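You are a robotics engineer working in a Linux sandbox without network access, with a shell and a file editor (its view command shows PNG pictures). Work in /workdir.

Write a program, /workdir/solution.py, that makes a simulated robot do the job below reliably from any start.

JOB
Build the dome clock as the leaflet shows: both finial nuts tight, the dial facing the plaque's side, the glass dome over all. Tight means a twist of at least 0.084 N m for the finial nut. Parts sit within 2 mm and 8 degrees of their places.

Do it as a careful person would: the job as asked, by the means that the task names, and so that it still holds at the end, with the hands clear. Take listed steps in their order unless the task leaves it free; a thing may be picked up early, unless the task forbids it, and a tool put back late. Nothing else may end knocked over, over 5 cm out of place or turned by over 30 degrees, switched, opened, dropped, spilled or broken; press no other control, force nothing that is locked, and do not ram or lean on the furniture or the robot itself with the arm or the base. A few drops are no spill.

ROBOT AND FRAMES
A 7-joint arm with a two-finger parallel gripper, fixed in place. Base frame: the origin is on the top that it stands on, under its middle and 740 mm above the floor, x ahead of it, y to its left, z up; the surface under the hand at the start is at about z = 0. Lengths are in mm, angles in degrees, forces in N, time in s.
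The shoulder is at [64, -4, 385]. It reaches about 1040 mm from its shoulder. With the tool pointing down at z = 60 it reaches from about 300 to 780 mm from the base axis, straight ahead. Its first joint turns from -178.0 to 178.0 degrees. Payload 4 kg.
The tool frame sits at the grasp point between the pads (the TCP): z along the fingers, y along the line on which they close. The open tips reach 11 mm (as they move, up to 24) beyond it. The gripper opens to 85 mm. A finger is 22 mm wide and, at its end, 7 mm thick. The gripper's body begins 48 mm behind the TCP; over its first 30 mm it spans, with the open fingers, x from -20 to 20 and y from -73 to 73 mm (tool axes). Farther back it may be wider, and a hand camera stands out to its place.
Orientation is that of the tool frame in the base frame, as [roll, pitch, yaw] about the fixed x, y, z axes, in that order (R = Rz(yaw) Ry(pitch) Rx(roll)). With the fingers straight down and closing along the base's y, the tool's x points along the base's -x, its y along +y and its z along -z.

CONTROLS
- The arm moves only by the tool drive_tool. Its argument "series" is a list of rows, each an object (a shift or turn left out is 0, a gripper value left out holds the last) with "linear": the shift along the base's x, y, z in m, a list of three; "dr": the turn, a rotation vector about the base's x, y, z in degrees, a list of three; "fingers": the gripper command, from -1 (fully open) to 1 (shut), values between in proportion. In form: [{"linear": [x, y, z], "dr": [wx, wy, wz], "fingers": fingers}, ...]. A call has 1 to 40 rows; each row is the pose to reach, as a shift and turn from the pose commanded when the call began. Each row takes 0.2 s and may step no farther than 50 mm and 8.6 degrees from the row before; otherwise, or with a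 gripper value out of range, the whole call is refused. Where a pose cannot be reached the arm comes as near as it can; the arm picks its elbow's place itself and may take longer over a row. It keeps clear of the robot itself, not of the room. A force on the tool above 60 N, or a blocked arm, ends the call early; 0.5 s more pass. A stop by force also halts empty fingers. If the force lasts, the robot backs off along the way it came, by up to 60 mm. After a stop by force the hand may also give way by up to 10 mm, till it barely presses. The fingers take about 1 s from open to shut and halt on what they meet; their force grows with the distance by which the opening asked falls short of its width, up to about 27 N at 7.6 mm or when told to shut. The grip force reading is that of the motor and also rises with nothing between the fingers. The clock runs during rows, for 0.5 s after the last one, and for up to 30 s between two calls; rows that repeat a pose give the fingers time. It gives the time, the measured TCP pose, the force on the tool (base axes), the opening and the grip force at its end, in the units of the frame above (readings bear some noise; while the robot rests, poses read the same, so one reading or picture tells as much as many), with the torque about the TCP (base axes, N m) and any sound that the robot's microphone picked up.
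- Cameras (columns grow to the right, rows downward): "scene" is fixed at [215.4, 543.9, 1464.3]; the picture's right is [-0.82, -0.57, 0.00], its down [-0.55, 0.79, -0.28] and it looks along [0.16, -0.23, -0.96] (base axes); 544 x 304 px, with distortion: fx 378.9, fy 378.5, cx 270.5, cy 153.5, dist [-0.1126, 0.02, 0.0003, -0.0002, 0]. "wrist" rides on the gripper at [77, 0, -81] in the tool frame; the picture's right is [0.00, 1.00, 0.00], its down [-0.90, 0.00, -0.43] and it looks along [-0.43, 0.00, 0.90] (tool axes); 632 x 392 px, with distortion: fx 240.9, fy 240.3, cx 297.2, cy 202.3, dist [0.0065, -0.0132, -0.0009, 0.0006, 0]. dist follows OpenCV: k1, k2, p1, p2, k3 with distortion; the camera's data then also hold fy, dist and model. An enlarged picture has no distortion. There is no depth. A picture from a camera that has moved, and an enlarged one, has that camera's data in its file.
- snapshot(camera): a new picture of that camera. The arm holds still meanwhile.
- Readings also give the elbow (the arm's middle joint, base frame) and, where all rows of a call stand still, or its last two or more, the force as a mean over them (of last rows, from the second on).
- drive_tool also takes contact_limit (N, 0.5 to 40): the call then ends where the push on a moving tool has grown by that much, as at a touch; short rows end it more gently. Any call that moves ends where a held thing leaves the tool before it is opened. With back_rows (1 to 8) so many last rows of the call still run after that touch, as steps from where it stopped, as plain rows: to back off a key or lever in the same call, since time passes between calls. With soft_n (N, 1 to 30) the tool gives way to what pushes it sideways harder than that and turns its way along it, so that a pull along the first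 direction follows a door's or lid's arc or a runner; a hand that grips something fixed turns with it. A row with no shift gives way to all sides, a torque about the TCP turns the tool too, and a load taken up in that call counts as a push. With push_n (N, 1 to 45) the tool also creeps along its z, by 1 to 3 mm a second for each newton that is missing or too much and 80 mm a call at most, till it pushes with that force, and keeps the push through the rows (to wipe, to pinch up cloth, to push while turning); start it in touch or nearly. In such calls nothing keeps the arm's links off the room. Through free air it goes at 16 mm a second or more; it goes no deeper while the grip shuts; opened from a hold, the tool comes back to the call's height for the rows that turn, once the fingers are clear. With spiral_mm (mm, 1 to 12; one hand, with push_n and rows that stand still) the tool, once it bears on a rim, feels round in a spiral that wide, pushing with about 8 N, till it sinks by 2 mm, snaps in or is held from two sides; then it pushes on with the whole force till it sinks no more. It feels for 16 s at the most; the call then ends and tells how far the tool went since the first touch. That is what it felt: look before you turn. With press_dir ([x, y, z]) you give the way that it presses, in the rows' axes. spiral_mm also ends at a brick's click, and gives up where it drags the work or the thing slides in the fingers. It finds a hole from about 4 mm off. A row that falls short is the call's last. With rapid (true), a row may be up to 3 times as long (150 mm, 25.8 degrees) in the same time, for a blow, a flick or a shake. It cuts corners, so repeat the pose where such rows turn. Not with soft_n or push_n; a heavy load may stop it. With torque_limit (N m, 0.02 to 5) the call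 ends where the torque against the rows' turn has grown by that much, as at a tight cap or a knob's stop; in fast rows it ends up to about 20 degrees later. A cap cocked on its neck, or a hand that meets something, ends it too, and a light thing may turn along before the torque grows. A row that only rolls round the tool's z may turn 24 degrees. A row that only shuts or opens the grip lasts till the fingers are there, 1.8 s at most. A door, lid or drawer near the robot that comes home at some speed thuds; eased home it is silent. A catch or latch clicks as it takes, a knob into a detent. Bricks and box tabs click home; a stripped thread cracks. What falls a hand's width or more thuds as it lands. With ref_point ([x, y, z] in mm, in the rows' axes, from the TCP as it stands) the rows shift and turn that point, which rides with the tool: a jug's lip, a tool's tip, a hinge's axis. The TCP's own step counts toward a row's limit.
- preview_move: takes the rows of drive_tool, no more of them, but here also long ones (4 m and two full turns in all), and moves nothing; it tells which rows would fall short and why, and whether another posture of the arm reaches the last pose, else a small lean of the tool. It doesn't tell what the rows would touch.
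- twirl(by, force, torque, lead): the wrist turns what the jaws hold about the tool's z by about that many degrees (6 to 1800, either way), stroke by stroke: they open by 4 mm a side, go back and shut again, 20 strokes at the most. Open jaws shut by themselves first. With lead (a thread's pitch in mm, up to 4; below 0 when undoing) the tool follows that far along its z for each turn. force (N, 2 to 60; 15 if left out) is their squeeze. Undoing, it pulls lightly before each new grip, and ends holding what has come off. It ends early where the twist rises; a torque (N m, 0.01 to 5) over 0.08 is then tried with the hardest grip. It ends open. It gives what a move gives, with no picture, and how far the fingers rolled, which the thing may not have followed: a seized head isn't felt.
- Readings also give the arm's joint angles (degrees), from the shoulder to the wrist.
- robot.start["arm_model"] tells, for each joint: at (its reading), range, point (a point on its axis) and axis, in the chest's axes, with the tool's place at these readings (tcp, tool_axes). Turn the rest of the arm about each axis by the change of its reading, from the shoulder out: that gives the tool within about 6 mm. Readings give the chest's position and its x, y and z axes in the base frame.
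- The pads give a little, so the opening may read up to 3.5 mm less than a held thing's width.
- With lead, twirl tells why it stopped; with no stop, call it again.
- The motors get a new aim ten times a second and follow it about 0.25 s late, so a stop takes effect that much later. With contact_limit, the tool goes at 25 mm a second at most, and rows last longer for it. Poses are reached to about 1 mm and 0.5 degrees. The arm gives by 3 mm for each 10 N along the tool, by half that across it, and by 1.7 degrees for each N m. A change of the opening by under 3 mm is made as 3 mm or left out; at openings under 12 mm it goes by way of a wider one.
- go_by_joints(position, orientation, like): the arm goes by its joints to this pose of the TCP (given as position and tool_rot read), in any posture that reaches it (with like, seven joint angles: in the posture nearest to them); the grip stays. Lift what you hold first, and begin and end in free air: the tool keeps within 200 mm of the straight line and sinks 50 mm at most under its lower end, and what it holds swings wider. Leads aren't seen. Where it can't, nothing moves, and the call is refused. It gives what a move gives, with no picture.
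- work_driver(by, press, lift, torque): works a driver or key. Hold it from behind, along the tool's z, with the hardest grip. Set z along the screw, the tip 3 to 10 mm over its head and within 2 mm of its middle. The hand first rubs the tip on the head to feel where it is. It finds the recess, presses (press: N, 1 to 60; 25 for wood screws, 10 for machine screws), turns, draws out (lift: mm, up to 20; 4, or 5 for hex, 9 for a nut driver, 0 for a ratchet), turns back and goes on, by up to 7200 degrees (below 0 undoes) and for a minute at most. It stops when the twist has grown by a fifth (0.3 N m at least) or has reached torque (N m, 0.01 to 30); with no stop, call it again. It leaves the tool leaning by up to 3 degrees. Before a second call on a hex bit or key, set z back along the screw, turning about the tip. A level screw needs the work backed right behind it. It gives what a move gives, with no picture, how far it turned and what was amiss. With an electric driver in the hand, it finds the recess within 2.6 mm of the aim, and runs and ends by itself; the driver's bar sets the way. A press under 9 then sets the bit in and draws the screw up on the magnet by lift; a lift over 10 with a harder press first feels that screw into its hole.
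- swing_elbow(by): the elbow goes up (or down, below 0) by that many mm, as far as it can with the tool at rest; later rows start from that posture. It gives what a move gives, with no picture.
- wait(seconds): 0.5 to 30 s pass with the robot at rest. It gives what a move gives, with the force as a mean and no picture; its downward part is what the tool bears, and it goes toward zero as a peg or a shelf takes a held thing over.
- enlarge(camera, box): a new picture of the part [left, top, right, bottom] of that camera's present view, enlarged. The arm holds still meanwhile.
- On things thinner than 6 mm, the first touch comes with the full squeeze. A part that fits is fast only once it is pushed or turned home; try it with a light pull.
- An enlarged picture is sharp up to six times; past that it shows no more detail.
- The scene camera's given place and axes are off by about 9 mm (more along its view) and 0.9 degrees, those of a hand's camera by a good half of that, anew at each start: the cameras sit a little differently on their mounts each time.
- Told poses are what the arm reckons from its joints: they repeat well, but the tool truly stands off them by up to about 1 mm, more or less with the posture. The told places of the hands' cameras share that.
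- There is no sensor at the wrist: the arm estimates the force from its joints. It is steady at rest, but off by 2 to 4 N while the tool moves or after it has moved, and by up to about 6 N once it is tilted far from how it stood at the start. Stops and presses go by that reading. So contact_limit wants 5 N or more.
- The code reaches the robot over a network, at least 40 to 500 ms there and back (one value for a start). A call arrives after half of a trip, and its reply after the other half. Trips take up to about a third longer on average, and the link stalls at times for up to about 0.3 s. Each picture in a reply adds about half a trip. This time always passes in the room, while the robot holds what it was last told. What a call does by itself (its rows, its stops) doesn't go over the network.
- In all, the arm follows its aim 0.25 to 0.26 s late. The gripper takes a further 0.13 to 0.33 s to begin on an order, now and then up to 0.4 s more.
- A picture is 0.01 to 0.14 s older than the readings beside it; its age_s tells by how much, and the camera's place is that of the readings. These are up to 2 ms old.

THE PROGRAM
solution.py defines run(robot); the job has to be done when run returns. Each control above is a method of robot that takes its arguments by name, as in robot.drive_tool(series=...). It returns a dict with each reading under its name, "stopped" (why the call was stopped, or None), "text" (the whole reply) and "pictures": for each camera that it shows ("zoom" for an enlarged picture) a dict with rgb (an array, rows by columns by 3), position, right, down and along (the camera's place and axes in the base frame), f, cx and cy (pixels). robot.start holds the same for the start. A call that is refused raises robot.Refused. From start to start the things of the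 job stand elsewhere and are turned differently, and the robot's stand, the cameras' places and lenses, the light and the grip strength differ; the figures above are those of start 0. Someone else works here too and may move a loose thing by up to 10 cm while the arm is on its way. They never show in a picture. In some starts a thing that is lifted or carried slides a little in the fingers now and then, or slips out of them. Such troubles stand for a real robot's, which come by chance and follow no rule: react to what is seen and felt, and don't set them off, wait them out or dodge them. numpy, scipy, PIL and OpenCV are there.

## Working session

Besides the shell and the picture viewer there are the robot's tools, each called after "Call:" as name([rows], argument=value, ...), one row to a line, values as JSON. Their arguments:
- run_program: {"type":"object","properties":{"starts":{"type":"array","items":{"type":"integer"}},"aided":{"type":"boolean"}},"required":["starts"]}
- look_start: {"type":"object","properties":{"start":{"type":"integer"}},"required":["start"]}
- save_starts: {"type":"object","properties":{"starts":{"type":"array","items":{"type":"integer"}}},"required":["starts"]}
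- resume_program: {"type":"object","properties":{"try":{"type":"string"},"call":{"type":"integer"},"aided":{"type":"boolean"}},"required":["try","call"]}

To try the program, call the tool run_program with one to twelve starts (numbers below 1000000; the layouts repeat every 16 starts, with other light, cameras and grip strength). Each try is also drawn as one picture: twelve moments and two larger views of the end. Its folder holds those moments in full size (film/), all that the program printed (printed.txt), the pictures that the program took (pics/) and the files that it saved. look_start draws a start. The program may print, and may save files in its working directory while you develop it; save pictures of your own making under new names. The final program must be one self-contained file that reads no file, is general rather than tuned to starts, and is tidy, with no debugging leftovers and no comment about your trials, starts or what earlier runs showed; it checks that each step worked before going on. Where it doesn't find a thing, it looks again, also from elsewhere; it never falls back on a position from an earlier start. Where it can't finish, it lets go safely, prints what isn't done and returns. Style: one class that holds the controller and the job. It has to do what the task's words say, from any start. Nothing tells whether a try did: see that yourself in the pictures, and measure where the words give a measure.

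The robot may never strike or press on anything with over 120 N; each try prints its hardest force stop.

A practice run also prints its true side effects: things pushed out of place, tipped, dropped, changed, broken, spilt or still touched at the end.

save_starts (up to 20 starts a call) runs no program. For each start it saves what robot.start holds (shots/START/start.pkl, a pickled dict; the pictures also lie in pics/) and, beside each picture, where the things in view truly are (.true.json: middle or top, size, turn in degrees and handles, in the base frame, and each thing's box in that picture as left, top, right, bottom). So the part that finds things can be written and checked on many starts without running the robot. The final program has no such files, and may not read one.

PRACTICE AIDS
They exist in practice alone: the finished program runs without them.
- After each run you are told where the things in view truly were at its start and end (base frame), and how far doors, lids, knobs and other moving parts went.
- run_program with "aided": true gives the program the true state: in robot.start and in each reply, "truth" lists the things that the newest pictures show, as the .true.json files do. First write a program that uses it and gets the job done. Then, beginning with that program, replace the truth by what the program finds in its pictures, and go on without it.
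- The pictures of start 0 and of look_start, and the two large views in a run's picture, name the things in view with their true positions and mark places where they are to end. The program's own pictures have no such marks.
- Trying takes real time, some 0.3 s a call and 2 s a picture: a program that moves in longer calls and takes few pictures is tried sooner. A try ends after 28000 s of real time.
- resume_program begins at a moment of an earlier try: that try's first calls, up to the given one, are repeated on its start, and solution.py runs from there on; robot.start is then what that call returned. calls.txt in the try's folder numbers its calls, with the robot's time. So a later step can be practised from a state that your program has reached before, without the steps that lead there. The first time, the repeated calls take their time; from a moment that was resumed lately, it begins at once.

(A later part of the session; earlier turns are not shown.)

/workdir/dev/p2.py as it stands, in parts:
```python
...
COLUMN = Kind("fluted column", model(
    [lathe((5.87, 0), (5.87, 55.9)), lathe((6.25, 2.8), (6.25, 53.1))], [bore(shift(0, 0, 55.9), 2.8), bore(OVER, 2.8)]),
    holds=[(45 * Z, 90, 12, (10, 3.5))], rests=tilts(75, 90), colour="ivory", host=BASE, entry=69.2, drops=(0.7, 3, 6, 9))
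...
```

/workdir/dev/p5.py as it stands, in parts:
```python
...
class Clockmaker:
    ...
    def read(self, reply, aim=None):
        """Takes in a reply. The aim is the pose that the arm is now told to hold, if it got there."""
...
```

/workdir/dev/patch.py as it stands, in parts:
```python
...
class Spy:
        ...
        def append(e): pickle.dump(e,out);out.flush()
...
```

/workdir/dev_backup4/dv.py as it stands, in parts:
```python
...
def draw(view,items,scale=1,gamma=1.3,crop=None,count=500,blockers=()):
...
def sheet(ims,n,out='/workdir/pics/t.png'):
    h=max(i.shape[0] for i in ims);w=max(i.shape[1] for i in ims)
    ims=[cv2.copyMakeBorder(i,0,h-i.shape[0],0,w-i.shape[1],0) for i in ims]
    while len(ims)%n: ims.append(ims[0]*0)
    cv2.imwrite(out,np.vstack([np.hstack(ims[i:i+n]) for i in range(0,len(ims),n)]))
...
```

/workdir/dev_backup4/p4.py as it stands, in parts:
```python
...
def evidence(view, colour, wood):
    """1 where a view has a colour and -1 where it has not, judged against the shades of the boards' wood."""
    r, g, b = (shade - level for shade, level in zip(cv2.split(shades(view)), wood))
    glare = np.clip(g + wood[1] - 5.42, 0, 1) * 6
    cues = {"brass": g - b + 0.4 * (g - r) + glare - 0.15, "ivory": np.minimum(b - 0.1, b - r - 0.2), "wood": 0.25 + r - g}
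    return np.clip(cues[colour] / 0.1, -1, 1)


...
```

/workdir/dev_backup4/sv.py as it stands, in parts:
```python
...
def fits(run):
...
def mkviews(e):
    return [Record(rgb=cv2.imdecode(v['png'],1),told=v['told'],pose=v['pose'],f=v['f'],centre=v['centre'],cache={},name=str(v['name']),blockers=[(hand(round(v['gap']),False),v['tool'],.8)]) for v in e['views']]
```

```bash
cd /workdir && cat > dev/t42.py <<'E'
exec(open('/workdir/dev/sv.py').read())
L=fits('026_start110');ims=[]
for e in L:
    if e['n'] in(1653,1664) and e['kind']=='fluted column':
        for v in mkviews(e):
            ims.append(draw(v,[],1));ims.append(draw(v,[(COLUMN.shape,e['pose'])],1))
        print([t for t in e['truth'] if 'column' in t['name']])
sheet(ims,2)
E
python3 dev/t42.py; dev/lg 026_start110 1520 1545 "" 200
```

```text
[{'name': 'column plinth', 'centre': [607.0, 106.0, 25.0], 'size': [16.0, 16.0, 10.0], 'yaw': -71.0, 'tilt': 0, 'foot_top_z': [20.0, 30.0]}, {'name': 'fluted column', 'centre': [421.0, 261.0, 28.0], 'size': [11.0, 12.0, 56.0], 'yaw': -128.0, 'tilt': 0, 'foot_top_z': [0.0, 56.0]}, {'name': 'fluted column', 'centre': [531.0, 84.0, 58.0], 'size': [11.0, 12.0, 56.0], 'yaw': -163.0, 'tilt': 0, 'foot_top_z': [30.0, 86.0]}]
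[{'name': 'column plinth', 'centre': [607.0, 106.0, 25.0], 'size': [16.0, 16.0, 10.0], 'yaw': -71.0, 'tilt': 0, 'foot_top_z': [20.0, 30.0]}, {'name': 'fluted column', 'centre': [421.0, 261.0, 28.0], 'size': [11.0, 12.0, 56.0], 'yaw': -128.0, 'tilt': 0, 'foot_top_z': [0.0, 56.0]}, {'name': 'fluted column', 'centre': [531.0, 84.0, 58.0], 'size': [11.0, 12.0, 56.0], 'yaw': -163.0, 'tilt': 0, 'foot_top_z': [30.0, 86.0]}]
[1520] fit refit fluted column [1517 1520] d [ 1.45 0.41 -0.59] w [0.01 0.01 0. ] share 0.50 len 68
[1521] . drive 5 L7} [770 243 82] [179 -4 29] F [0 0 3] g 21 q [18 81 0 19 -1 75 12]
[1522] . drive 8 L7} [771 244 67] [179 -4 29] F [1 1 3] g 21 q [18 83 0 19 -1 74 12]
[1523] . drive 1 [771 244 67] [179 -5 29] F [1 1 4] g 11 q [18 83 0 19 -1 74 12]
[1524] . drive 8 [770 244 90] [179 -5 29] F [-0 -1 1] g 11 q [18 81 0 19 -1 75 12]
[1525] fit settle fluted column [1525] d [-0.18 0.12 0.16] w [-0.18 -0.87 -0.02] share 0.43 len 42
[1525] == insert fluted column cpu 356
[1525] !! TROUBLE in insert there is no clear way for the arm
[1525] !! TROUBLE in assemble there is no clear way for the arm
[1525] == recover cpu 357
[1525] == set_down cpu 357
[1525] !! TROUBLE in set_down there is no clear way for the arm
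[1525] !! TROUBLE in recover there is no clear way for the arm
[1525] == recover cpu 358
[1525] == set_down cpu 358
[1526] . drive 3 [770 243 101] [179 -5 29] F [-0 0 1] g 11 q [18 80 0 19 -1 76 12]
[1527] . go_by 0 [634 297 87] [-179 -5 34] F [2 0 1] g 11 q [26 61 -1 66 0 47 8]
[1528] . go_by 0 [418 259 101] [-180 -6 39] F [2 0 2] g 11 q [35 42 0 114 0 18 5]
[1529] . drive 3 [418 258 75] [-180 -6 39] F [0 -0 2] g 11 q [35 46 -1 114 0 14 5]
[1530] . drive 10 L7} [418 259 60] [-180 -5 39] F [0 1 2] g 11 q [35 48 -1 114 0 12 5]
[1531] NEWPOS fluted column [421. 261. 28.] tilt 0 nearest old 210 tool [418. 259. 60.]
[1531] . drive 1 [418 259 60] [180 -5 40] F [0 1 2] g 25 q [35 48 -1 114 0 12 5]
[1532] . drive 8 [418 259 85] [180 -6 40] F [0 1 1] g 25 q [35 44 -1 114 0 16 5]
[1533] . drive 3 [418 259 100] [180 -5 40] F [2 0 1] g 25 q [35 42 -1 114 0 18 5]
[1534] . drive 1 [418 259 99] [180 -5 40] F [2 0 1] g 85 q [35 42 -1 114 0 18 5]
[1535] . go_by 0 [452 292 113] [-179 -0 45] F [1 -0 2] g 85 q [36 46 -2 98 2 36 7]
[1536] . drive 3 [452 292 113] [-179 -0 45] F [1 -0 2] g 85 q [36 46 -2 98 2 36 7]
[1538] . go_by 0 [443 254 113] [-179 -0 -14] F [0 0 3] g 85 q [33 44 0 104 0 32 -48]
[1539] . go_by 0 [432 215 113] [-179 0 -74] F [-0 2 2] g 85 q [31 42 2 110 -2 28 -103]
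[1540] . drive 3 [432 215 113] [-179 0 -74] F [-0 2 2] g 85 q [31 42 2 110 -2 28 -103]
[1542] . go_by 0 [418 231 113] [-179 -0 -14] F [1 0 3] g 85 q [34 41 2 111 -2 28 -45]
[1543] . go_by 0 [404 245 112] [179 -0 46] F [1 0 2] g 85 q [35 41 0 111 1 27 11]
[1544] . go_by 0 [391 258 113] [-179 0 104] F [-0 0 1] g 85 q [38 41 0 112 0 28 66]
[1545] . go_by 0 [376 271 113] [179 0 164] F [0 -0 3] g 85 q [40 41 0 112 0 27 124]
```

View /workdir/pics/t.png

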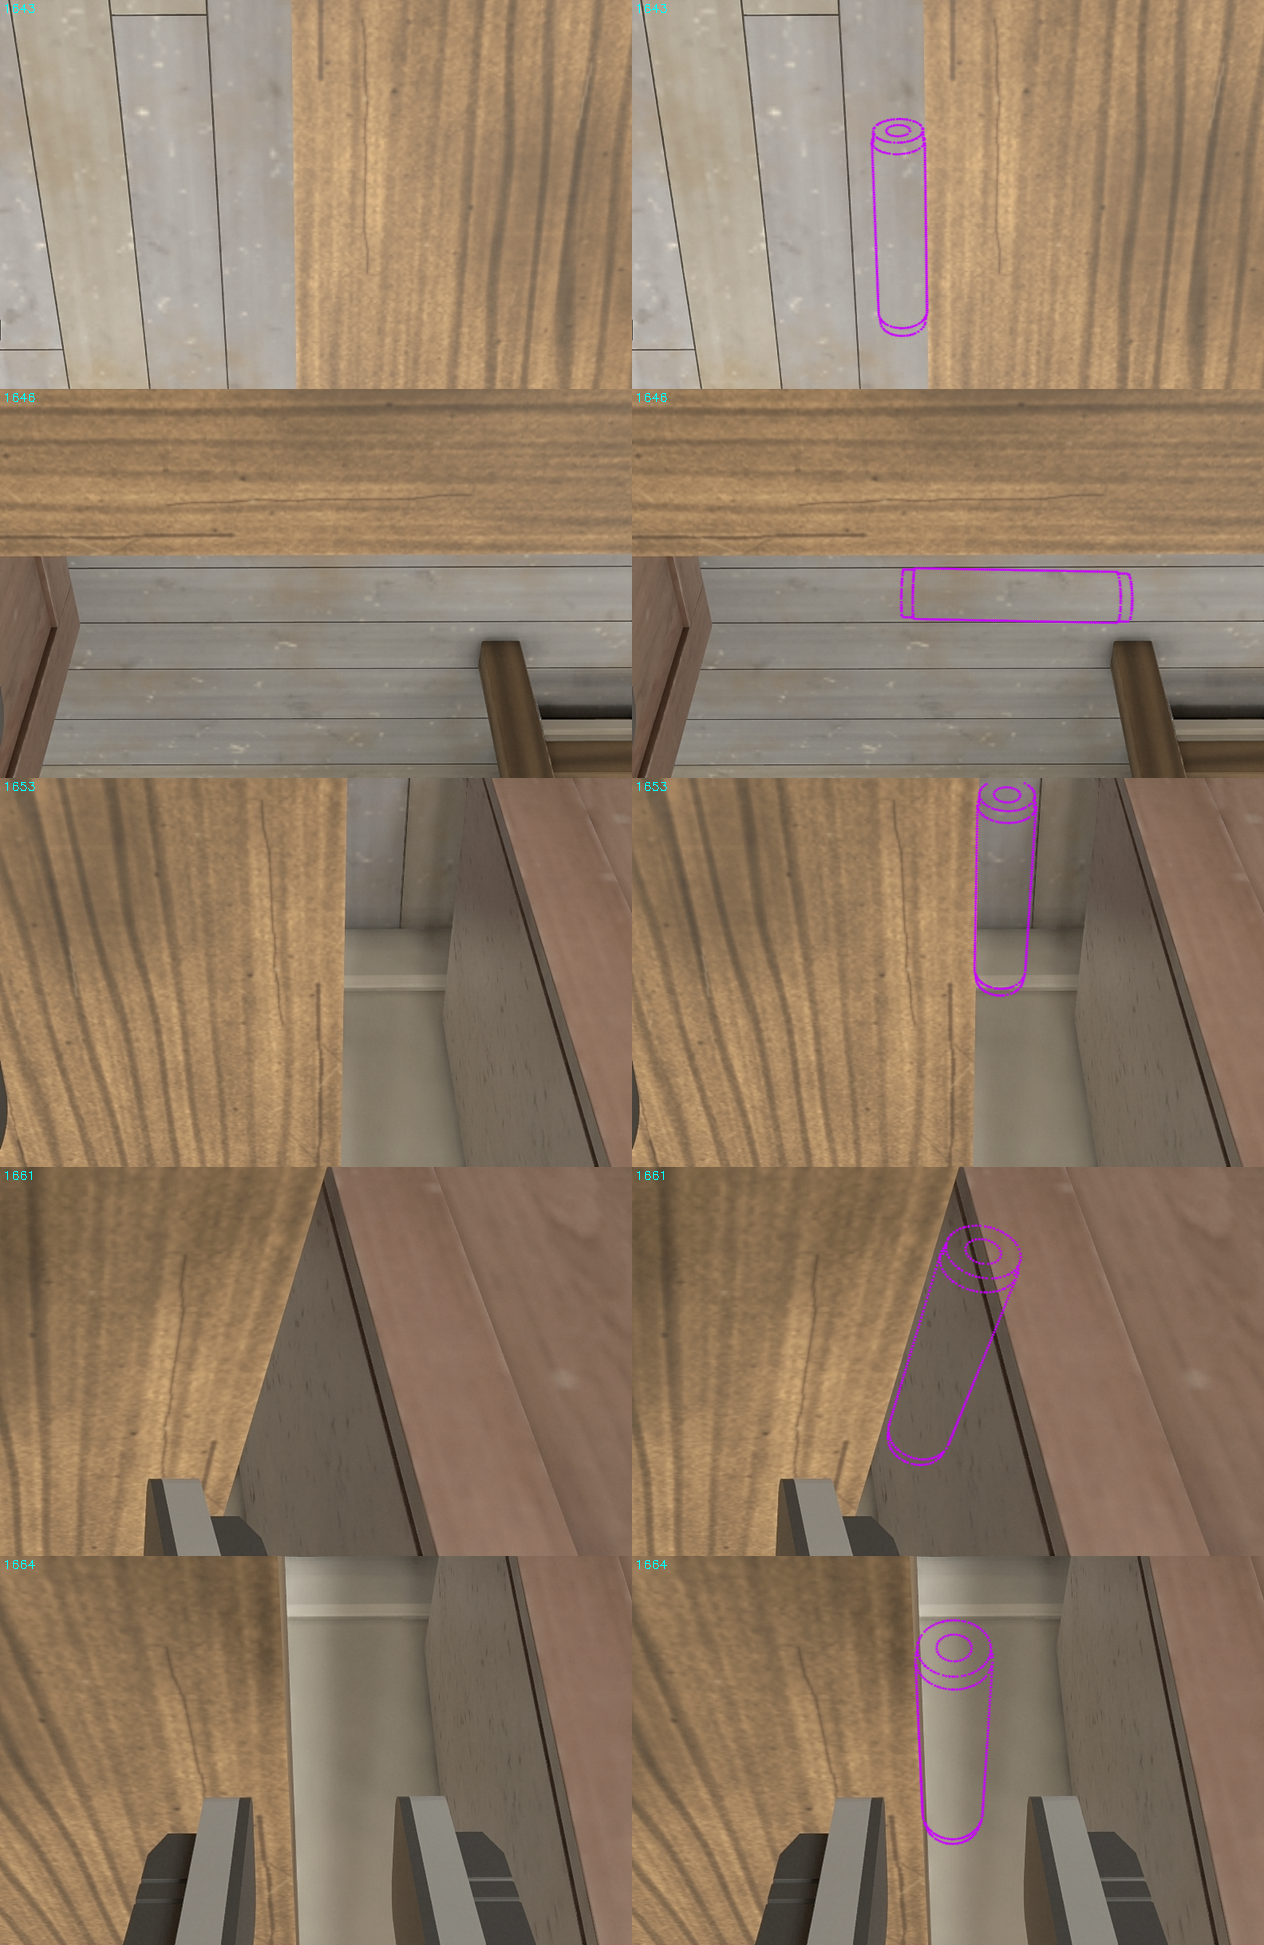

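```bash
cd /workdir && dev/lg 026_start110 1545 1655 "recog|==|TROUBLE" 200; cat > dev/t42.py <<'E'
exec(open('/workdir/dev/sv.py').read())
L=fits('026_start110');ims=[]
for e in L:
    if 1545<e['n']<1645 and e['who']=='recognise':
        print(e['n'],e['spots'],e['kinds'],e['kind'],e['state']['wood'])
        if len(ims)<8:
          for v in mkviews(e)[:2]:
            ims.append(draw(v,[(COLUMN.shape,e['pose'])] if e['kind'] else [],1));ev=evidence(v,'ivory',tuple(e['state']['wood']));ims.append(cv2.cvtColor(((ev+1)*127).astype('u1'),cv2.COLOR_GRAY2BGR))
sheet([cv2.resize(i,None,fx=.7,fy=.7) for i in ims],4)
E
python3 dev/t42.py
```

```text
[1547] recognise [1537 1541 1547] None
[1547] == search cpu 360
[1559] == survey cpu 361
[1625] recognise [1617 1620 1625] None
[1639] recognise [1631 1635 1639] fluted column [ 34.65 171.81 13.57] tilt 74 share 0.10
[1653] recognise [1643 1646 1653] fluted column [279.61 435.71 8.63] tilt 88 share 0.25
[1653] == assemble fluted column cpu 371
[1653] == pick fluted column [299.38 455.45 7.64] tilt 88 c95 pitch-60 hold[-35.47 0. 43 ] gap21 lean-28/0 cpu 372
1547 [array([420., 260.,   0.])] ['fluted column'] None (np.float32(5.203993), np.float32(4.948472), np.float32(4.5024223))
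1625 [array([  19.48, -162.5 ,    0.  ])] ['fluted column'] None (np.float32(5.203993), np.float32(4.948472), np.float32(4.5024223))
1639 [array([ 51.4, 157.6,   0. ])] ['fluted column'] fluted column (np.float32(5.203993), np.float32(4.948472), np.float32(4.5024223))
```

View /workdir/pics/t.png

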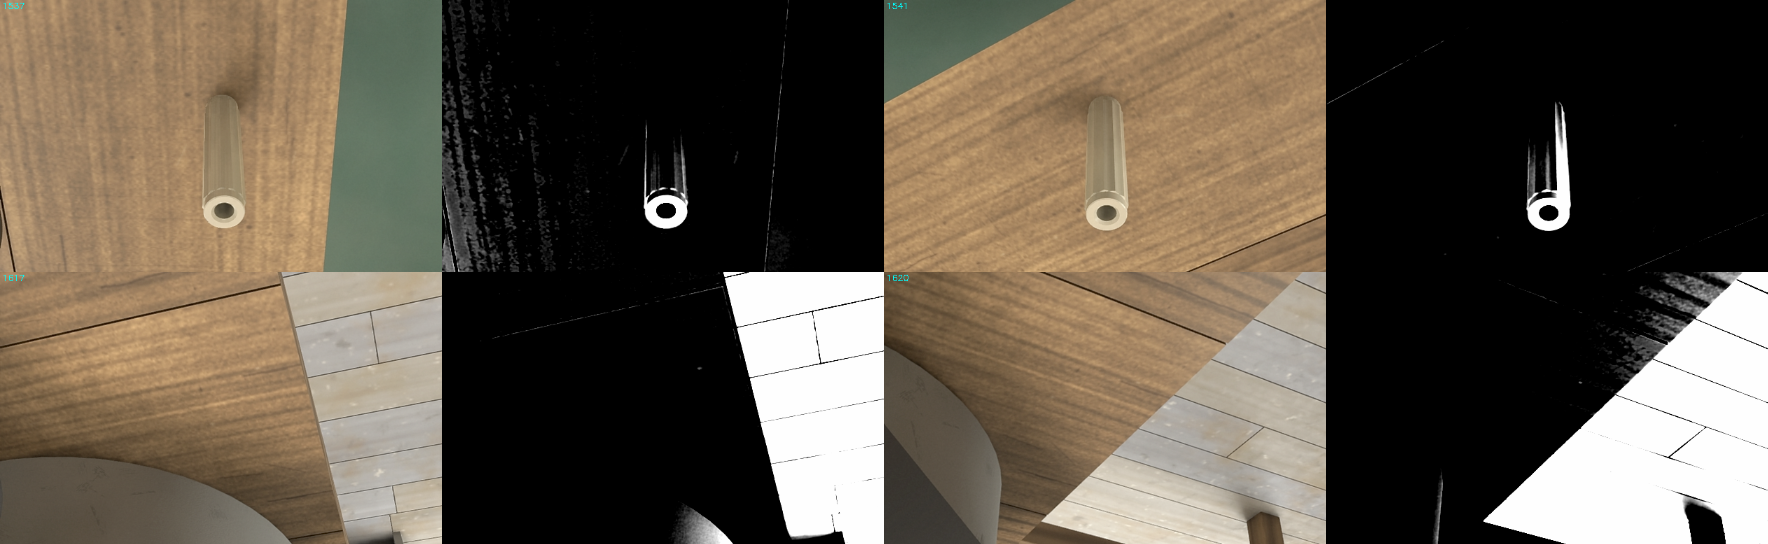

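```bash
cd /workdir; wc -l dev/p*.py; cat dev/p1.py dev/p2.py
```

```text
   211 dev/p1.py
   231 dev/p2.py
   139 dev/p3.py
   233 dev/p4.py
    74 dev/p4b.py
   509 dev/p5.py
   308 dev/p6.py
   191 dev/p7.py
   117 dev/patch.py
    27 dev/patch_stock.py
    13 dev/patch_survey.py
  2053 total
"""Builds the dome clock of the leaflet with a 7-joint arm, a parallel gripper and a hand camera.

Every part has a small solid model. The models are fitted to the edges in enlarged pictures, on the
table, in the fingers and on the clock, and the same models keep the hand clear of its surroundings.
Lengths are in mm and angles in degrees; a pose is a 4 x 4 matrix in the robot's base frame.
"""
from functools import lru_cache
from itertools import combinations, product
from types import SimpleNamespace

import cv2
import numpy as np
import scipy.fft
from scipy import ndimage
from scipy.spatial import ConvexHull
from scipy.spatial.distance import cdist
from scipy.spatial.transform import Rotation

X, Y, Z = np.eye(3)


class Record(SimpleNamespace):
    """A bundle of named values that is equal only to itself."""

    __eq__, __hash__ = object.__eq__, object.__hash__


class Trouble(Exception):
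    """A step did not go as planned."""


class NoWay(Trouble):
    """The arm has no clear way to a pose."""


# ---------------------------------------------------------------------------------------- poses

def unit(v):
    return np.asarray(v, float) / max(np.linalg.norm(v), 1e-12)


def shift(*v):
    """The pose that only translates, by a vector or by three numbers."""
    T = np.eye(4)
    T[:3, 3] = np.ravel(v)
    return T


def turn(axis, degrees=None):
    """The pose that only rotates, about an axis or by a rotation vector in degrees."""
    T = np.eye(4)
    vector = np.radians(axis) if degrees is None else unit(axis) * np.radians(degrees)
    T[:3, :3] = cv2.Rodrigues(np.asarray(vector, float))[0]
    return T


def frame(x, z, origin=(0, 0, 0)):
    """The pose with this z axis and an x axis as near to the given one as can be."""
    T = shift(origin)
    z = unit(z)
    y = unit(np.cross(z, x))
    T[:3, :3] = np.column_stack([np.cross(y, z), y, z])
    return T


def swing(a, b):
    """The smallest rotation that takes direction a to direction b."""
    axis = np.cross(a, b)
    return turn(axis if np.linalg.norm(axis) > 1e-9 else np.cross(a, [0.6, 0.7, 0.4]), angle(a, b))


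def inverse(T):
    U = np.eye(4)
    U[:3, :3] = T[:3, :3].T
    U[:3, 3] = -T[:3, :3].T @ T[:3, 3]
    return U


def placed(T, origin):
    """T with its origin put elsewhere."""
    return shift(np.asarray(origin, float) - T[:3, 3]) @ T


def carry(T, points):
    return np.asarray(points, float) @ T[:3, :3].T + T[:3, 3]


def twist(A, B):
    """The rotation vector, in degrees, that turns pose A into pose B."""
    return Rotation.from_matrix(B[:3, :3] @ A[:3, :3].T).as_rotvec(degrees=True)


def angle(a, b):
    return np.degrees(np.arccos(np.clip(unit(a) @ unit(b), -1, 1)))


def bearing(v):
    return np.degrees(np.arctan2(v[1], v[0]))


def heading(degrees):
    return turn(Z, degrees)[:3, 0]


def wrap(degrees, period=360):
    return (degrees + period / 2) % period - period / 2


def pointing(towards, lean=0, origin=(0, 0, 0)):
    """The tool pointing down with its camera towards a bearing; a positive lean raises the camera."""
    return frame(heading(towards), -Z, origin) @ turn(Y, lean)


# --------------------------------------------------------------------------------- solid models

def lathe(*profile, at=np.eye(4), sides=36):
    """The corners of a convex solid of revolution with the profile (radius, height), ..."""
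    a = np.arange(sides) * 2 * np.pi / sides
    grown = 1 + (np.pi / sides) ** 2 / 3
    return carry(at, [(r * grown * np.cos(t), r * grown * np.sin(t), z) for r, z in profile for t in a])


def prism(outline, low, high, at=np.eye(4)):
    return carry(at, [(x, y, z) for x, y in outline for z in (low, high)])


def block(x0, x1, y0, y1, z0, z1, at=np.eye(4)):
    return prism([(x0, y0), (x1, y0), (x1, y1), (x0, y1)], z0, z1, at)


def bore(at, radius, bevel=0.0, owner=0):
    """The rims of a hole that opens along the z axis of a pose, as (start, end, normal, owner) edges."""
    a = np.arange(25) * 2 * np.pi / 24
    out = np.column_stack([np.cos(a), np.sin(a), 0 * a])
    rims = [(out * (radius + bevel), np.tile(Z, (25, 1)))]
    if bevel:
        rims.append((out * radius - Z * bevel, (Z - out) / np.sqrt(2)))
    return [(carry(at, p[:-1]), carry(at, p[1:]), n[:-1] @ at[:3, :3].T, owner) for p, n in rims]


def window(at, x, y):
    """The rim of a rectangular opening, given by half its sides, as edges like those of a bore."""
    corners = carry(at, [(x, y, 0), (-x, y, 0), (-x, -y, 0), (x, -y, 0)])
    return [(corners, np.roll(corners, 1, axis=0), np.tile(at[:3, 2], (4, 1)), 0)]


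def model(solids, bores=(), glass=(), grain=2.5):
    """A model made of convex solids: their faces, their edges and points spread over their surface."""
    hulls, edges, cloud = [], [], []
    for index, corners in enumerate([*solids, *glass]):
        hull = ConvexHull(corners)
        normals = hull.equations[:, :3]
        face, side = np.nonzero(hull.neighbors > np.arange(len(normals))[:, None])
        other = hull.neighbors[face, side]
        bend = np.sum(normals[face] * normals[other], axis=1)
        ends = [corners[hull.simplices[face, (side + k) % 3]] for k in (1, 2)]
        real = bend < 0.99999
        edges.append((ends[0][real], ends[1][real], normals[face][real], normals[other][real],
                      bend[real] < 0.95, np.full(real.sum(), index)))
        low, high = corners.min(axis=0), corners.max(axis=0)
        hulls.append(Record(corners=corners[hull.vertices], planes=np.unique(hull.equations.round(5), axis=0),
                            low=low, high=high, middle=(low + high) / 2, radius=np.linalg.norm(high - low) / 2,
                            opaque=index < len(solids)))
        triangles = corners[hull.simplices]
        steps = np.ceil(np.linalg.norm(triangles - np.roll(triangles, 1, axis=1), axis=2).max(axis=1) / grain)
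        for n in np.unique(steps).astype(int):
            i, j = np.triu_indices(n + 1)
            cloud.append((np.column_stack([i, j - i, n - j]) / n @ triangles[steps == n]).reshape(-1, 3))
    for a, b, normal, owner in (rim for hole in bores for rim in hole):
        edges.append((a, b, normal, normal, np.ones(len(a), bool), np.full(len(a), owner)))
    a, b, left, right, sharp, owner = (np.concatenate(column) for column in zip(*edges))
    corners = np.concatenate([hull.corners for hull in hulls])
    cloud = np.concatenate([corners, *cloud])
    cloud = cloud[np.unique(np.floor(cloud / grain) @ [1, 1e3, 1e6], return_index=True)[1]]
    middle = (corners.min(axis=0) + corners.max(axis=0)) / 2
    return Record(hulls=hulls, a=a, b=b, left=left, right=right, sharp=sharp, owner=owner, cloud=cloud,
                  corners=corners, middle=middle, radius=np.linalg.norm(corners - middle, axis=1).max())


def hidden(points, eye, shape, T=np.eye(4), margin=0.0, owner=None, glass=False):
    """Which of the points a model at pose T hides from the eye."""
    back = inverse(T)
    points, eye = carry(back, points), carry(back, eye)
    rays = eye - points
    covered = np.zeros(len(points), bool)
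    length = np.sum(rays * rays, axis=1)

    def passing(body):
        along = np.clip(np.sum((body.middle - points) * rays, axis=1) / length, 0, 1)
        return np.linalg.norm(points + rays * along[:, None] - body.middle, axis=1) < body.radius + 2 * max(margin, 0)

    for index, hull in enumerate(shape.hulls if passing(shape).any() else ()):
        near = passing(hull) & ~covered & (owner != index)
        if (hull.opaque or glass) and near.any():
            slope = rays[near] @ hull.planes[:, :3].T
            slope[np.abs(slope) < 1e-9] = 1e-9
            cut = (margin - points[near] @ hull.planes[:, :3].T - hull.planes[:, 3]) / slope
            enter = np.where(slope < 0, cut, 0).max(axis=1).clip(0, None)
            covered[near] = enter < np.where(slope > 0, cut, 1).min(axis=1).clip(None, 1)
    return covered


def touches(shape, T, cloud, margin, below):
    """Whether a model, at pose T or straight above it, comes within a margin of points not well below all of it."""
    corners = carry(T, shape.corners)
    low, high = corners.min(axis=0), corners.max(axis=0)
    near = cloud[cloud[:, 2] > low[2] - below]
    for axis in (0, 1):
        near = near[(near[:, axis] > low[axis] - 2 * margin) & (near[:, axis] < high[axis] + 2 * margin)]
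    return len(near) > 0 and hidden(near, T[:3, 3] - 1e6 * Z, shape, T, margin, glass=True).any()


# ---------------------------------------------------------------------------------------- things

ROD, PIN_CIRCLE, PLATE_TOP, BOARD_TOP = 39.05, 22.0, 19.5, 9.0
OVER, FACING = turn(X, 180), turn(X, 90)
SIDES = (1, -1)


class Kind:
    """A kind of thing. Its origin lies on its axis, where it sits on the part below it.

    period: the turn about its axis that leaves it unchanged; 0 if it is round.
    holds: where the pads take it, as (point, bearing of the closing axis, width, depths of the fingertips).
    rests: the attitudes in which to look for it, as (tilt, turn about its own axis).
    paint: for those of its solids that don't have its colour, how far they differ: 0 if uncertain, -1 if plainly.
    host, entry: the kind of part that guides it to its seat, and from how far above the seat.
    drops: from how high above its seat it may be let go.
    settles: the tilt from which it still comes to stand upright when it is let go.
    """

    def __init__(self, name, shape, period=0, holds=(), rests=((0, 0),), colour="brass", paint=(),
                 host=None, entry=0.0, drops=(0.7, 3), settles=5.0):
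        self.name, self.shape, self.period, self.holds, self.rests = name, shape, period, holds, rests
        self.colour, self.paint = colour, dict(paint)
        self.host, self.entry, self.drops, self.settles = host, entry, drops, settles

    def nearest(self, goal, T):
        """Of the poses that its symmetry makes equal to a goal, the one nearest to pose T."""
        spin = bearing((inverse(goal) @ swing(T[:3, 2], goal[:3, 2]) @ T)[:3, 0])
        return goal @ turn(Z, spin - wrap(spin, self.period) if self.period else spin)

    def variants(self, T):
        """Poses that its symmetry makes equal to pose T, among them those with a level y axis."""
        if not self.period:
            T = frame(Z if abs(T[2, 2]) < 0.999 else X, T[:3, 2], T[:3, 3])
        return [T @ turn(Z, spin) for spin in range(0, 360, self.period or 15)]


def tilts(*angles, spins=(0,)):
    return [(0, 0)] + [(tilt, spin) for tilt in angles for spin in spins]


def pin(radius, low, high, x=0.0, y=0.0, bevel=0.9):
    return lathe((radius, low), (radius, high - bevel), (radius - bevel, high), at=shift(x, y, 0), sides=20)


BASE = Kind("base", model(
    [lathe((64, 0), (64, 7), (58.1, 13.4), sides=72), lathe((49.3, 13.4), (49.3, 17.3), (47.75, 19.5), sides=72),
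     pin(4, 19.5, 23.4), block(-17.1, 17.1, -65.7, -60, 0.6, 9)]
    + [pin(2.5, 19.5, 98.7, s * ROD, bevel=1.2) for s in SIDES]), 360, paint={0: -0.5, 4: 0, 5: 0})
CUP = Kind("guard cup", model(
    [lathe((10, 0), (10, 5)), lathe((12, 5), (12, 11.6), (11, 12.8))],
    [bore(shift(0, 0, 12.8), 2.75, 1.3, 1), bore(OVER, 4.3, 0.8)]),
    holds=[(8.3 * Z, 90, 23.5, (4.5, 3, 2))], rests=tilts(25, 45, 68, 90, 115, 150, 180),
    host=BASE, entry=3.9, drops=[0.7], settles=35)
CARRIER = Kind("pendulum carrier", model(
    [lathe((1.7, 0), (2.5, 0.9), (2.5, 38)), lathe((7, 8), (7, 11.3), (5.5, 12.9)), pin(1.6, 51.8, 58, bevel=0.4),
     lathe((4.5, 37.8), (6.25, 39.3), (6.25, 50), (4.5, 51.8))]
    + [carry(turn(Z, a), solid) for a in (45, 135, 225, 315) for solid in (
        block(0, PIN_CIRCLE, -2.05, 2.05, 8.1, 10.4), pin(1.8, 10.6, 19.3, PIN_CIRCLE),
        lathe((4.95, 8), (4.95, 10.6), at=shift(PIN_CIRCLE, 0, 0), sides=24))]), 90,
    holds=[(44.5 * Z, spin, 12, (7, 4)) for spin in range(0, 90, 15)], rests=tilts(22, 45, 70, 90, 112, spins=(0, 45)),
    host=CUP, entry=8.0, settles=25)
BALL = Kind("pendulum ball", model(
    [lathe(*[(8.5 * np.sin(t), 7.5 - 8.5 * np.cos(t)) for t in np.linspace(0.49, 3.07, 18)])], [bore(OVER, 2.1, 0.8)]),
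    holds=[(7.5 * Z, 90, 16, (4.5, 3, 2))], host=CARRIER, entry=8.7, drops=(2.5, 4), settles=10)
PLINTH = Kind("column plinth", model(
    [lathe((7.25, 0), (8.8, 1.7), (8.8, 8.3), (7.25, 10))], [bore(shift(0, 0, 10), 2.8, 0.9), bore(OVER, 2.8, 0.9)]),
    holds=[(5 * Z, 90, 16.5, (3.3, 2, 1))], rests=tilts(25, 46, 68, 90),
    host=BASE, entry=79.2, drops=(0.7, 3, 6, 9), settles=35)
COLUMN = Kind("fluted column", model(
    [lathe((5.87, 0), (5.87, 55.9)), lathe((6.25, 2.8), (6.25, 53.1))], [bore(shift(0, 0, 55.9), 2.8), bore(OVER, 2.8)]),
    holds=[(45 * Z, 90, 12, (10, 3.5))], rests=tilts(75, 90), colour="ivory", host=BASE, entry=69.2, drops=(0.7, 3, 6, 9))
PLATFORM = Kind("platform", model(
    [prism([(s * (ROD + 8.05 * np.cos(t)), 8.05 * np.sin(t)) for s in SIDES for t in np.linspace(-1.31, 1.31, 11)]
           + [(s * 19.2, k * 13.05) for s in SIDES for k in SIDES], 0, 4)] + [pin(2, 4, 11.8, s * 12) for s in SIDES],
    [bore(shift(s * ROD, 0, 2) @ T @ shift(0, 0, 2), 2.75) for s in SIDES for T in (np.eye(4), OVER)]), 180,
    holds=[(2 * Z, 90, 26, (5, 0.5))], rests=tilts(15, spins=(0, 90)) + [(90, 90), (150, 90)],
    host=BASE, entry=13.2, drops=(0.7, 3, 6, 9), settles=60)
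NUT = Kind("finial nut", model(
    [lathe((6.4, 0), (7.15, 0.8), (7.15, 10.3), (6.4, 11.1)), lathe((3, 11.1), (3, 13.3)),
     lathe((3.4, 13.3), (5, 14.2), (4.5, 17.2), (0.3, 25.3))], [bore(OVER, 2.75, 0.9)]),
    holds=[(5.5 * Z, 90, 13.5, (3.8, 2.5, 1.5))], rests=tilts(65, 90, 115), host=PLATFORM, entry=9.2, settles=25)
MOVEMENT = Kind("movement", model(
    [block(-22, 22, -12, 12, 0, 50), lathe((26, 13.5), (26, 16.3), at=shift(0, 0, 28.2) @ FACING, sides=48)],
    [bore(shift(s * 10, 0, 50), 1.95) for s in SIDES] + [bore(shift(s * 12, 0, 0) @ OVER, 2.25) for s in SIDES]
    + [window(shift(s * 22, 0, 26) @ turn(Y, s * 90), 16, 10.4) for s in SIDES]
    + [bore(shift(0, -16.3, 28.2) @ FACING, 24.6, owner=1)]), 360,
    holds=[(46 * Z, side, 44, (13, 8)) for side in (0, 180)]
    + [(30 * Z - 2.15 * Y, side, 28.3, (7, 1)) for side in (90, 270)],
    rests=tilts(22, 68, 88, 110, spins=(0, 90, 180, 270)) + [(180, 0)], paint={1: -0.3},
    host=PLATFORM, entry=7.8, settles=15)
CREST = Kind("crest", model(
    [prism([(s * x, z) for s in SIDES for x, z in ((17, 0), (17, 4.8), (6.3, 12.5))], -2.05, 2.05, FACING),
     lathe((6.5, -1.98), (6.5, 1.98), at=shift(0, 0, 13) @ FACING)]
    + [lathe((5.05, -1.98), (5.05, 1.98), at=shift(s * 14, 0, 5) @ FACING) for s in SIDES]
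    + [lathe((0.9, -6), (1.65, -5.2), (1.65, 0), at=shift(s * 10, 0, 0), sides=16) for s in SIDES],
    [bore(shift(x, 0, z) @ turn(X, s * 90) @ shift(0, 0, 2.1), r) for s in SIDES
     for x, z, r in ((0, 13, 3), (14, 5, 2), (-14, 5, 2))]), 180,
    holds=[(11 * Z, 90, 4, (5,)), (5 * Z, 0, 38, (3.5, 0.5))], rests=[(0, 0), (90, 90), (70, 90), (110, 90)],
    host=MOVEMENT, entry=6.0, drops=(0.7, 3, 3.9, 4.6), settles=0)
DOME = Kind("glass dome", model(
    [lathe((5.7, 154), (5.7, 163.5)), lathe((9.6, 163.5), (10.9, 164.8), (10.9, 174.4), (8, 177.8))],
    glass=[lathe((51, 2.7), *[(51 * np.cos(t), 107 + 49 * np.sin(t)) for t in np.linspace(0, 1.45, 9)], sides=48),
           lathe((53.4, 0), (53.4, 2.7), sides=48)], grain=5),
    holds=[(169.5 * Z, 90, 21.5, (7,))], host=BASE, entry=146.0)
LEFT_BOARD = Kind("pendulum board", model(
    [block(-94.5, 94.5, -114.5, 114.5, 0, BOARD_TOP), pin(8, 9, 21, 47, -14.5), pin(3.7, 9, 12, 64.8, -84.5)]
    + [solid for x in (-69.3, -19.3) for solid in [pin(2.3, 9, 16, x, 26)] + [
        part for y in (-34.5, -84.5) for part in (pin(4.5, 9, 15, x, y), pin(1.7, 15, 22, x, y))]], grain=3.5), 360)
RIGHT_BOARD = Kind("movement board", model(
    [block(-74.5, 74.5, -114.5, 114.5, 0, BOARD_TOP)] + [pin(2.2, 9, 16, x, -89) for x in (-45.5, 4.5)]
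    + [block(x - 3, x + 3, -38, -22, 9, 19) for x in (-27, 25)] + [pin(4, 9, 20, x, 29.7) for x in (33.3, 53.3)],
    grain=3.5), 360)
LEAFLET = Kind("leaflet", model(
    [prism([(0, 0), (0, 3.3), (151, 266), (193, 0)], -212, 212, frame(Y, X))], grain=7), 360)
STAND = Kind("stand", model(
    [lathe((111, 0), (111, 70)), block(-95, 122, -134, 217, 66, 101), lathe((36, 100), (36, 700), at=shift(-50, 165, 0)),
     lathe((46, 100), (46, 440), at=shift(60, 0, 0))], grain=6))
HOLDERS = [(LEFT_BOARD, COLUMN, shift(-45.7, 85.5, 9)), (LEFT_BOARD, COLUMN, shift(29.3, 85.5, 9)),
           (RIGHT_BOARD, PLATFORM, shift(-0.9, -29.8, 19)), (RIGHT_BOARD, CREST, shift(43.3, 29.7, 20.1))]
PEDESTAL = np.array([47, -14.5, 21 - BOARD_TOP])  # the widest post of the pendulum board, and its height
BOARDS = (LEFT_BOARD, RIGHT_BOARD)
STEPS = ([(CUP, shift(0, 0, 19.5)), (CARRIER, shift(0, 0, 24.7))]
         + [(BALL, turn(Z, a) @ shift(PIN_CIRCLE, 0, 35.3)) for a in (45, 225, 135, 315)]
         + [(part, shift(s * ROD, 0, z)) for part, z in ((PLINTH, 19.5), (COLUMN, 29.5)) for s in SIDES]
         + [(PLATFORM, shift(0, 0, 85.5))] + [(NUT, shift(s * ROD, 0, 89.5)) for s in SIDES]
         + [(MOVEMENT, shift(0, 0, 89.5)), (CREST, shift(0, 0, 139.5)), (DOME, shift(0, 0, 13.7))])


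# --------------------------------------------------------------------------------- hand and arm

SHOULDER = np.array([60.0, 0.0, 384.8])
UPPER_ARM, FOREARM, WRIST = 420.8, 314.3, 309.5
RANGES = np.array([160, 116, 90, 144, 150, 110, 163])
MAST = 86.0  # beyond this angle of the first joint the upper arm nears the mast on the robot's stand


def fingertip(gap):
    """How far the fingertips reach beyond the TCP at an opening."""
    return np.sqrt(57.5 ** 2 - (gap / 2 - 5.7) ** 2) - 33


@lru_cache(None)
def hand(gap, whole=True):
    """The gripper in the tool frame, whole or only as far as its own camera sees it."""
    y, z = gap / 2, fingertip(gap)
    side = frame(Y, X)
    links = [([(y, z), (y + 7.5, z), (y + 7.5, z - 37.5), (y, z - 37.5)], 11),
             ([(y + 7, z - 7), (y + 13, z - 7), (y + 19, z - 35), (y + 7, z - 35)], 9),
             ([(y, z - 40), (y + 8, z - 36), (y + 17, z - 38), (y + 17, z - 50), (y + 1, z - 56)], 15),
             ([(y + 16, z - 41), (y + 31, z - 43), (y + 34, z - 52), (y / 5 + 63, z - 92), (30, -88)], 13),
             ([(y * 0.8 + 1, z * 0.75 - 51), (y * 0.8 + 14, z * 0.75 - 51), (24, -80), (5, -80)], 20)]
    solids = [prism([(s * a, b) for a, b in outline], -half, half, side) for outline, half in links for s in (1, -1)]
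    solids.append(block(-20, 20, -40, 40, -80, -50))
    if whole:
        solids += [lathe((36, -74), (46, -105), (48, -355), sides=12), block(56, 108, -24, 24, -114, -70),
                   block(0, 77, -49, 49, -192, -130), block(-64, 0, -26, 26, -143, -103)]
    return model(solids, grain=50)


TIPS = model([prism([(s * x, z) for s in SIDES for x, z in ((10.9, -26.4), (10.9, 7.4), (8.4, 10.9))], k * a, k * b, FACING)
              for k in SIDES for a, b in ((42.6, 44.1), (44.1, 49.2))], grain=50)  # of the wide open fingers


def excess(q):
    """By how much joint angles go beyond each of the limits within which the arm moves with ease."""
    return np.r_[np.abs(q) - RANGES, q[0] - MAST, 15 - q[3]]


def posture(T, near):
    """Joint angles, well within their ranges, that put the tool at a pose, and how awkward they are.

    There are none for a pose from which the wrist could not rise past the shoulder.
    """
    wrist = T[:3, 3] - WRIST * T[:3, 2] - SHOULDER
    span = np.linalg.norm(wrist)
    best = None, np.inf
    if span > 726 or np.linalg.norm(np.maximum(wrist, [-np.inf, -np.inf, 0])) < 262:
        return best
    elbow = np.degrees(np.arccos((span ** 2 - UPPER_ARM ** 2 - FOREARM ** 2) / (2 * UPPER_ARM * FOREARM)))
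    for swivel in (0, 15, -15, 30, -30, 45, -45):
        bent = turn(Z, -swivel) @ turn(Y, elbow)
        v = UPPER_ARM * Z + FOREARM * bent[:3, 2]
        out = wrist[0] ** 2 + wrist[1] ** 2 - v[1] ** 2
        if out < 40 ** 2 or abs(swivel) > best[1]:
            continue
        first = bearing(wrist) - bearing([out ** 0.5, v[1]])
        second = bearing([wrist[2], out ** 0.5]) - bearing([v[2], v[0]])
        rest = (turn(Z, first) @ turn(Y, second) @ bent)[:3, :3].T @ T[:3, :3] * [-1, -1, 1]
        a, b = bearing(rest[:, 2]), angle(rest[:, 2], Z)
        c = bearing(((turn(Z, a) @ turn(Y, b))[:3, :3].T @ rest)[:, 0])
        for fifth, sixth, seventh in ((-a, b, -c), (180 - a, -b, 180 - c)):
            q = wrap(np.array([first, second, swivel, elbow, fifth, sixth, seventh]))
            cost = abs(swivel) + 0.3 * abs(q[4]) + max(0, 12 - abs(q[5])) + 0.05 * np.abs(q - near).sum()
            if cost < best[1] and excess(q).max() < 0:
                best = q, cost
    return best[0], best[1] + 3 * max(0, elbow - 128)


def limbs(q):
    """The elbow's and the wrist's places and the tool's pose at some joint angles."""
    elbow = shift(SHOULDER) @ turn(Z, q[0]) @ turn(Y, q[1]) @ turn(Z, -q[2]) @ shift(Z * UPPER_ARM)
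    wrist = elbow @ turn(Y, q[3]) @ turn(Z, -q[4]) @ shift(Z * FOREARM)
    return elbow[:3, 3], wrist[:3, 3], wrist @ turn(Y, q[5]) @ turn(Z, 180 - q[6]) @ shift(Z * WRIST)


def nudged(q, T):
    """Joint angles near to q that come close to a pose near to theirs."""
    for _ in range(3):
        here = limbs(q)[2]
        gaps = [np.r_[U[:3, 3] - here[:3, 3], 5 * twist(here, U)] for U in [T] + [limbs(q + e)[2] for e in np.eye(7)]]
        q = q + np.linalg.lstsq(np.vstack([np.transpose(gaps[1:]), 0.5 * np.eye(7)]), np.r_[gaps[0], np.zeros(7)])[0]
    return q


def legs(start, end):
    """The joint angles that part a move into legs which are short and hardly sag."""
    for count in range(int(np.abs(end - start).max() / 70) + 1, 10):
        joints = np.linspace(start, end, 2 * count + 1)
        heights = np.array([limbs(q)[2][2, 3] for q in joints])
        if np.all(heights[1::2] > np.minimum(heights[:-1:2], heights[2::2]) - 30):
            break
    return joints[2::2]


def passes(elbow, wrist, cloud):
    """Whether the forearm stays clear of a cloud of points, leaving out those on the robot's own stand."""
    points = cloud[(cloud[:, 2] > min(elbow[2], wrist[2]) - 60) & (np.hypot(cloud[:, 0], cloud[:, 1]) > 220)] - wrist
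    along = np.clip(points @ unit(elbow - wrist), 0, FOREARM)
    return not np.any(np.linalg.norm(points - along[:, None] * unit(elbow - wrist), axis=1) < 60)
```

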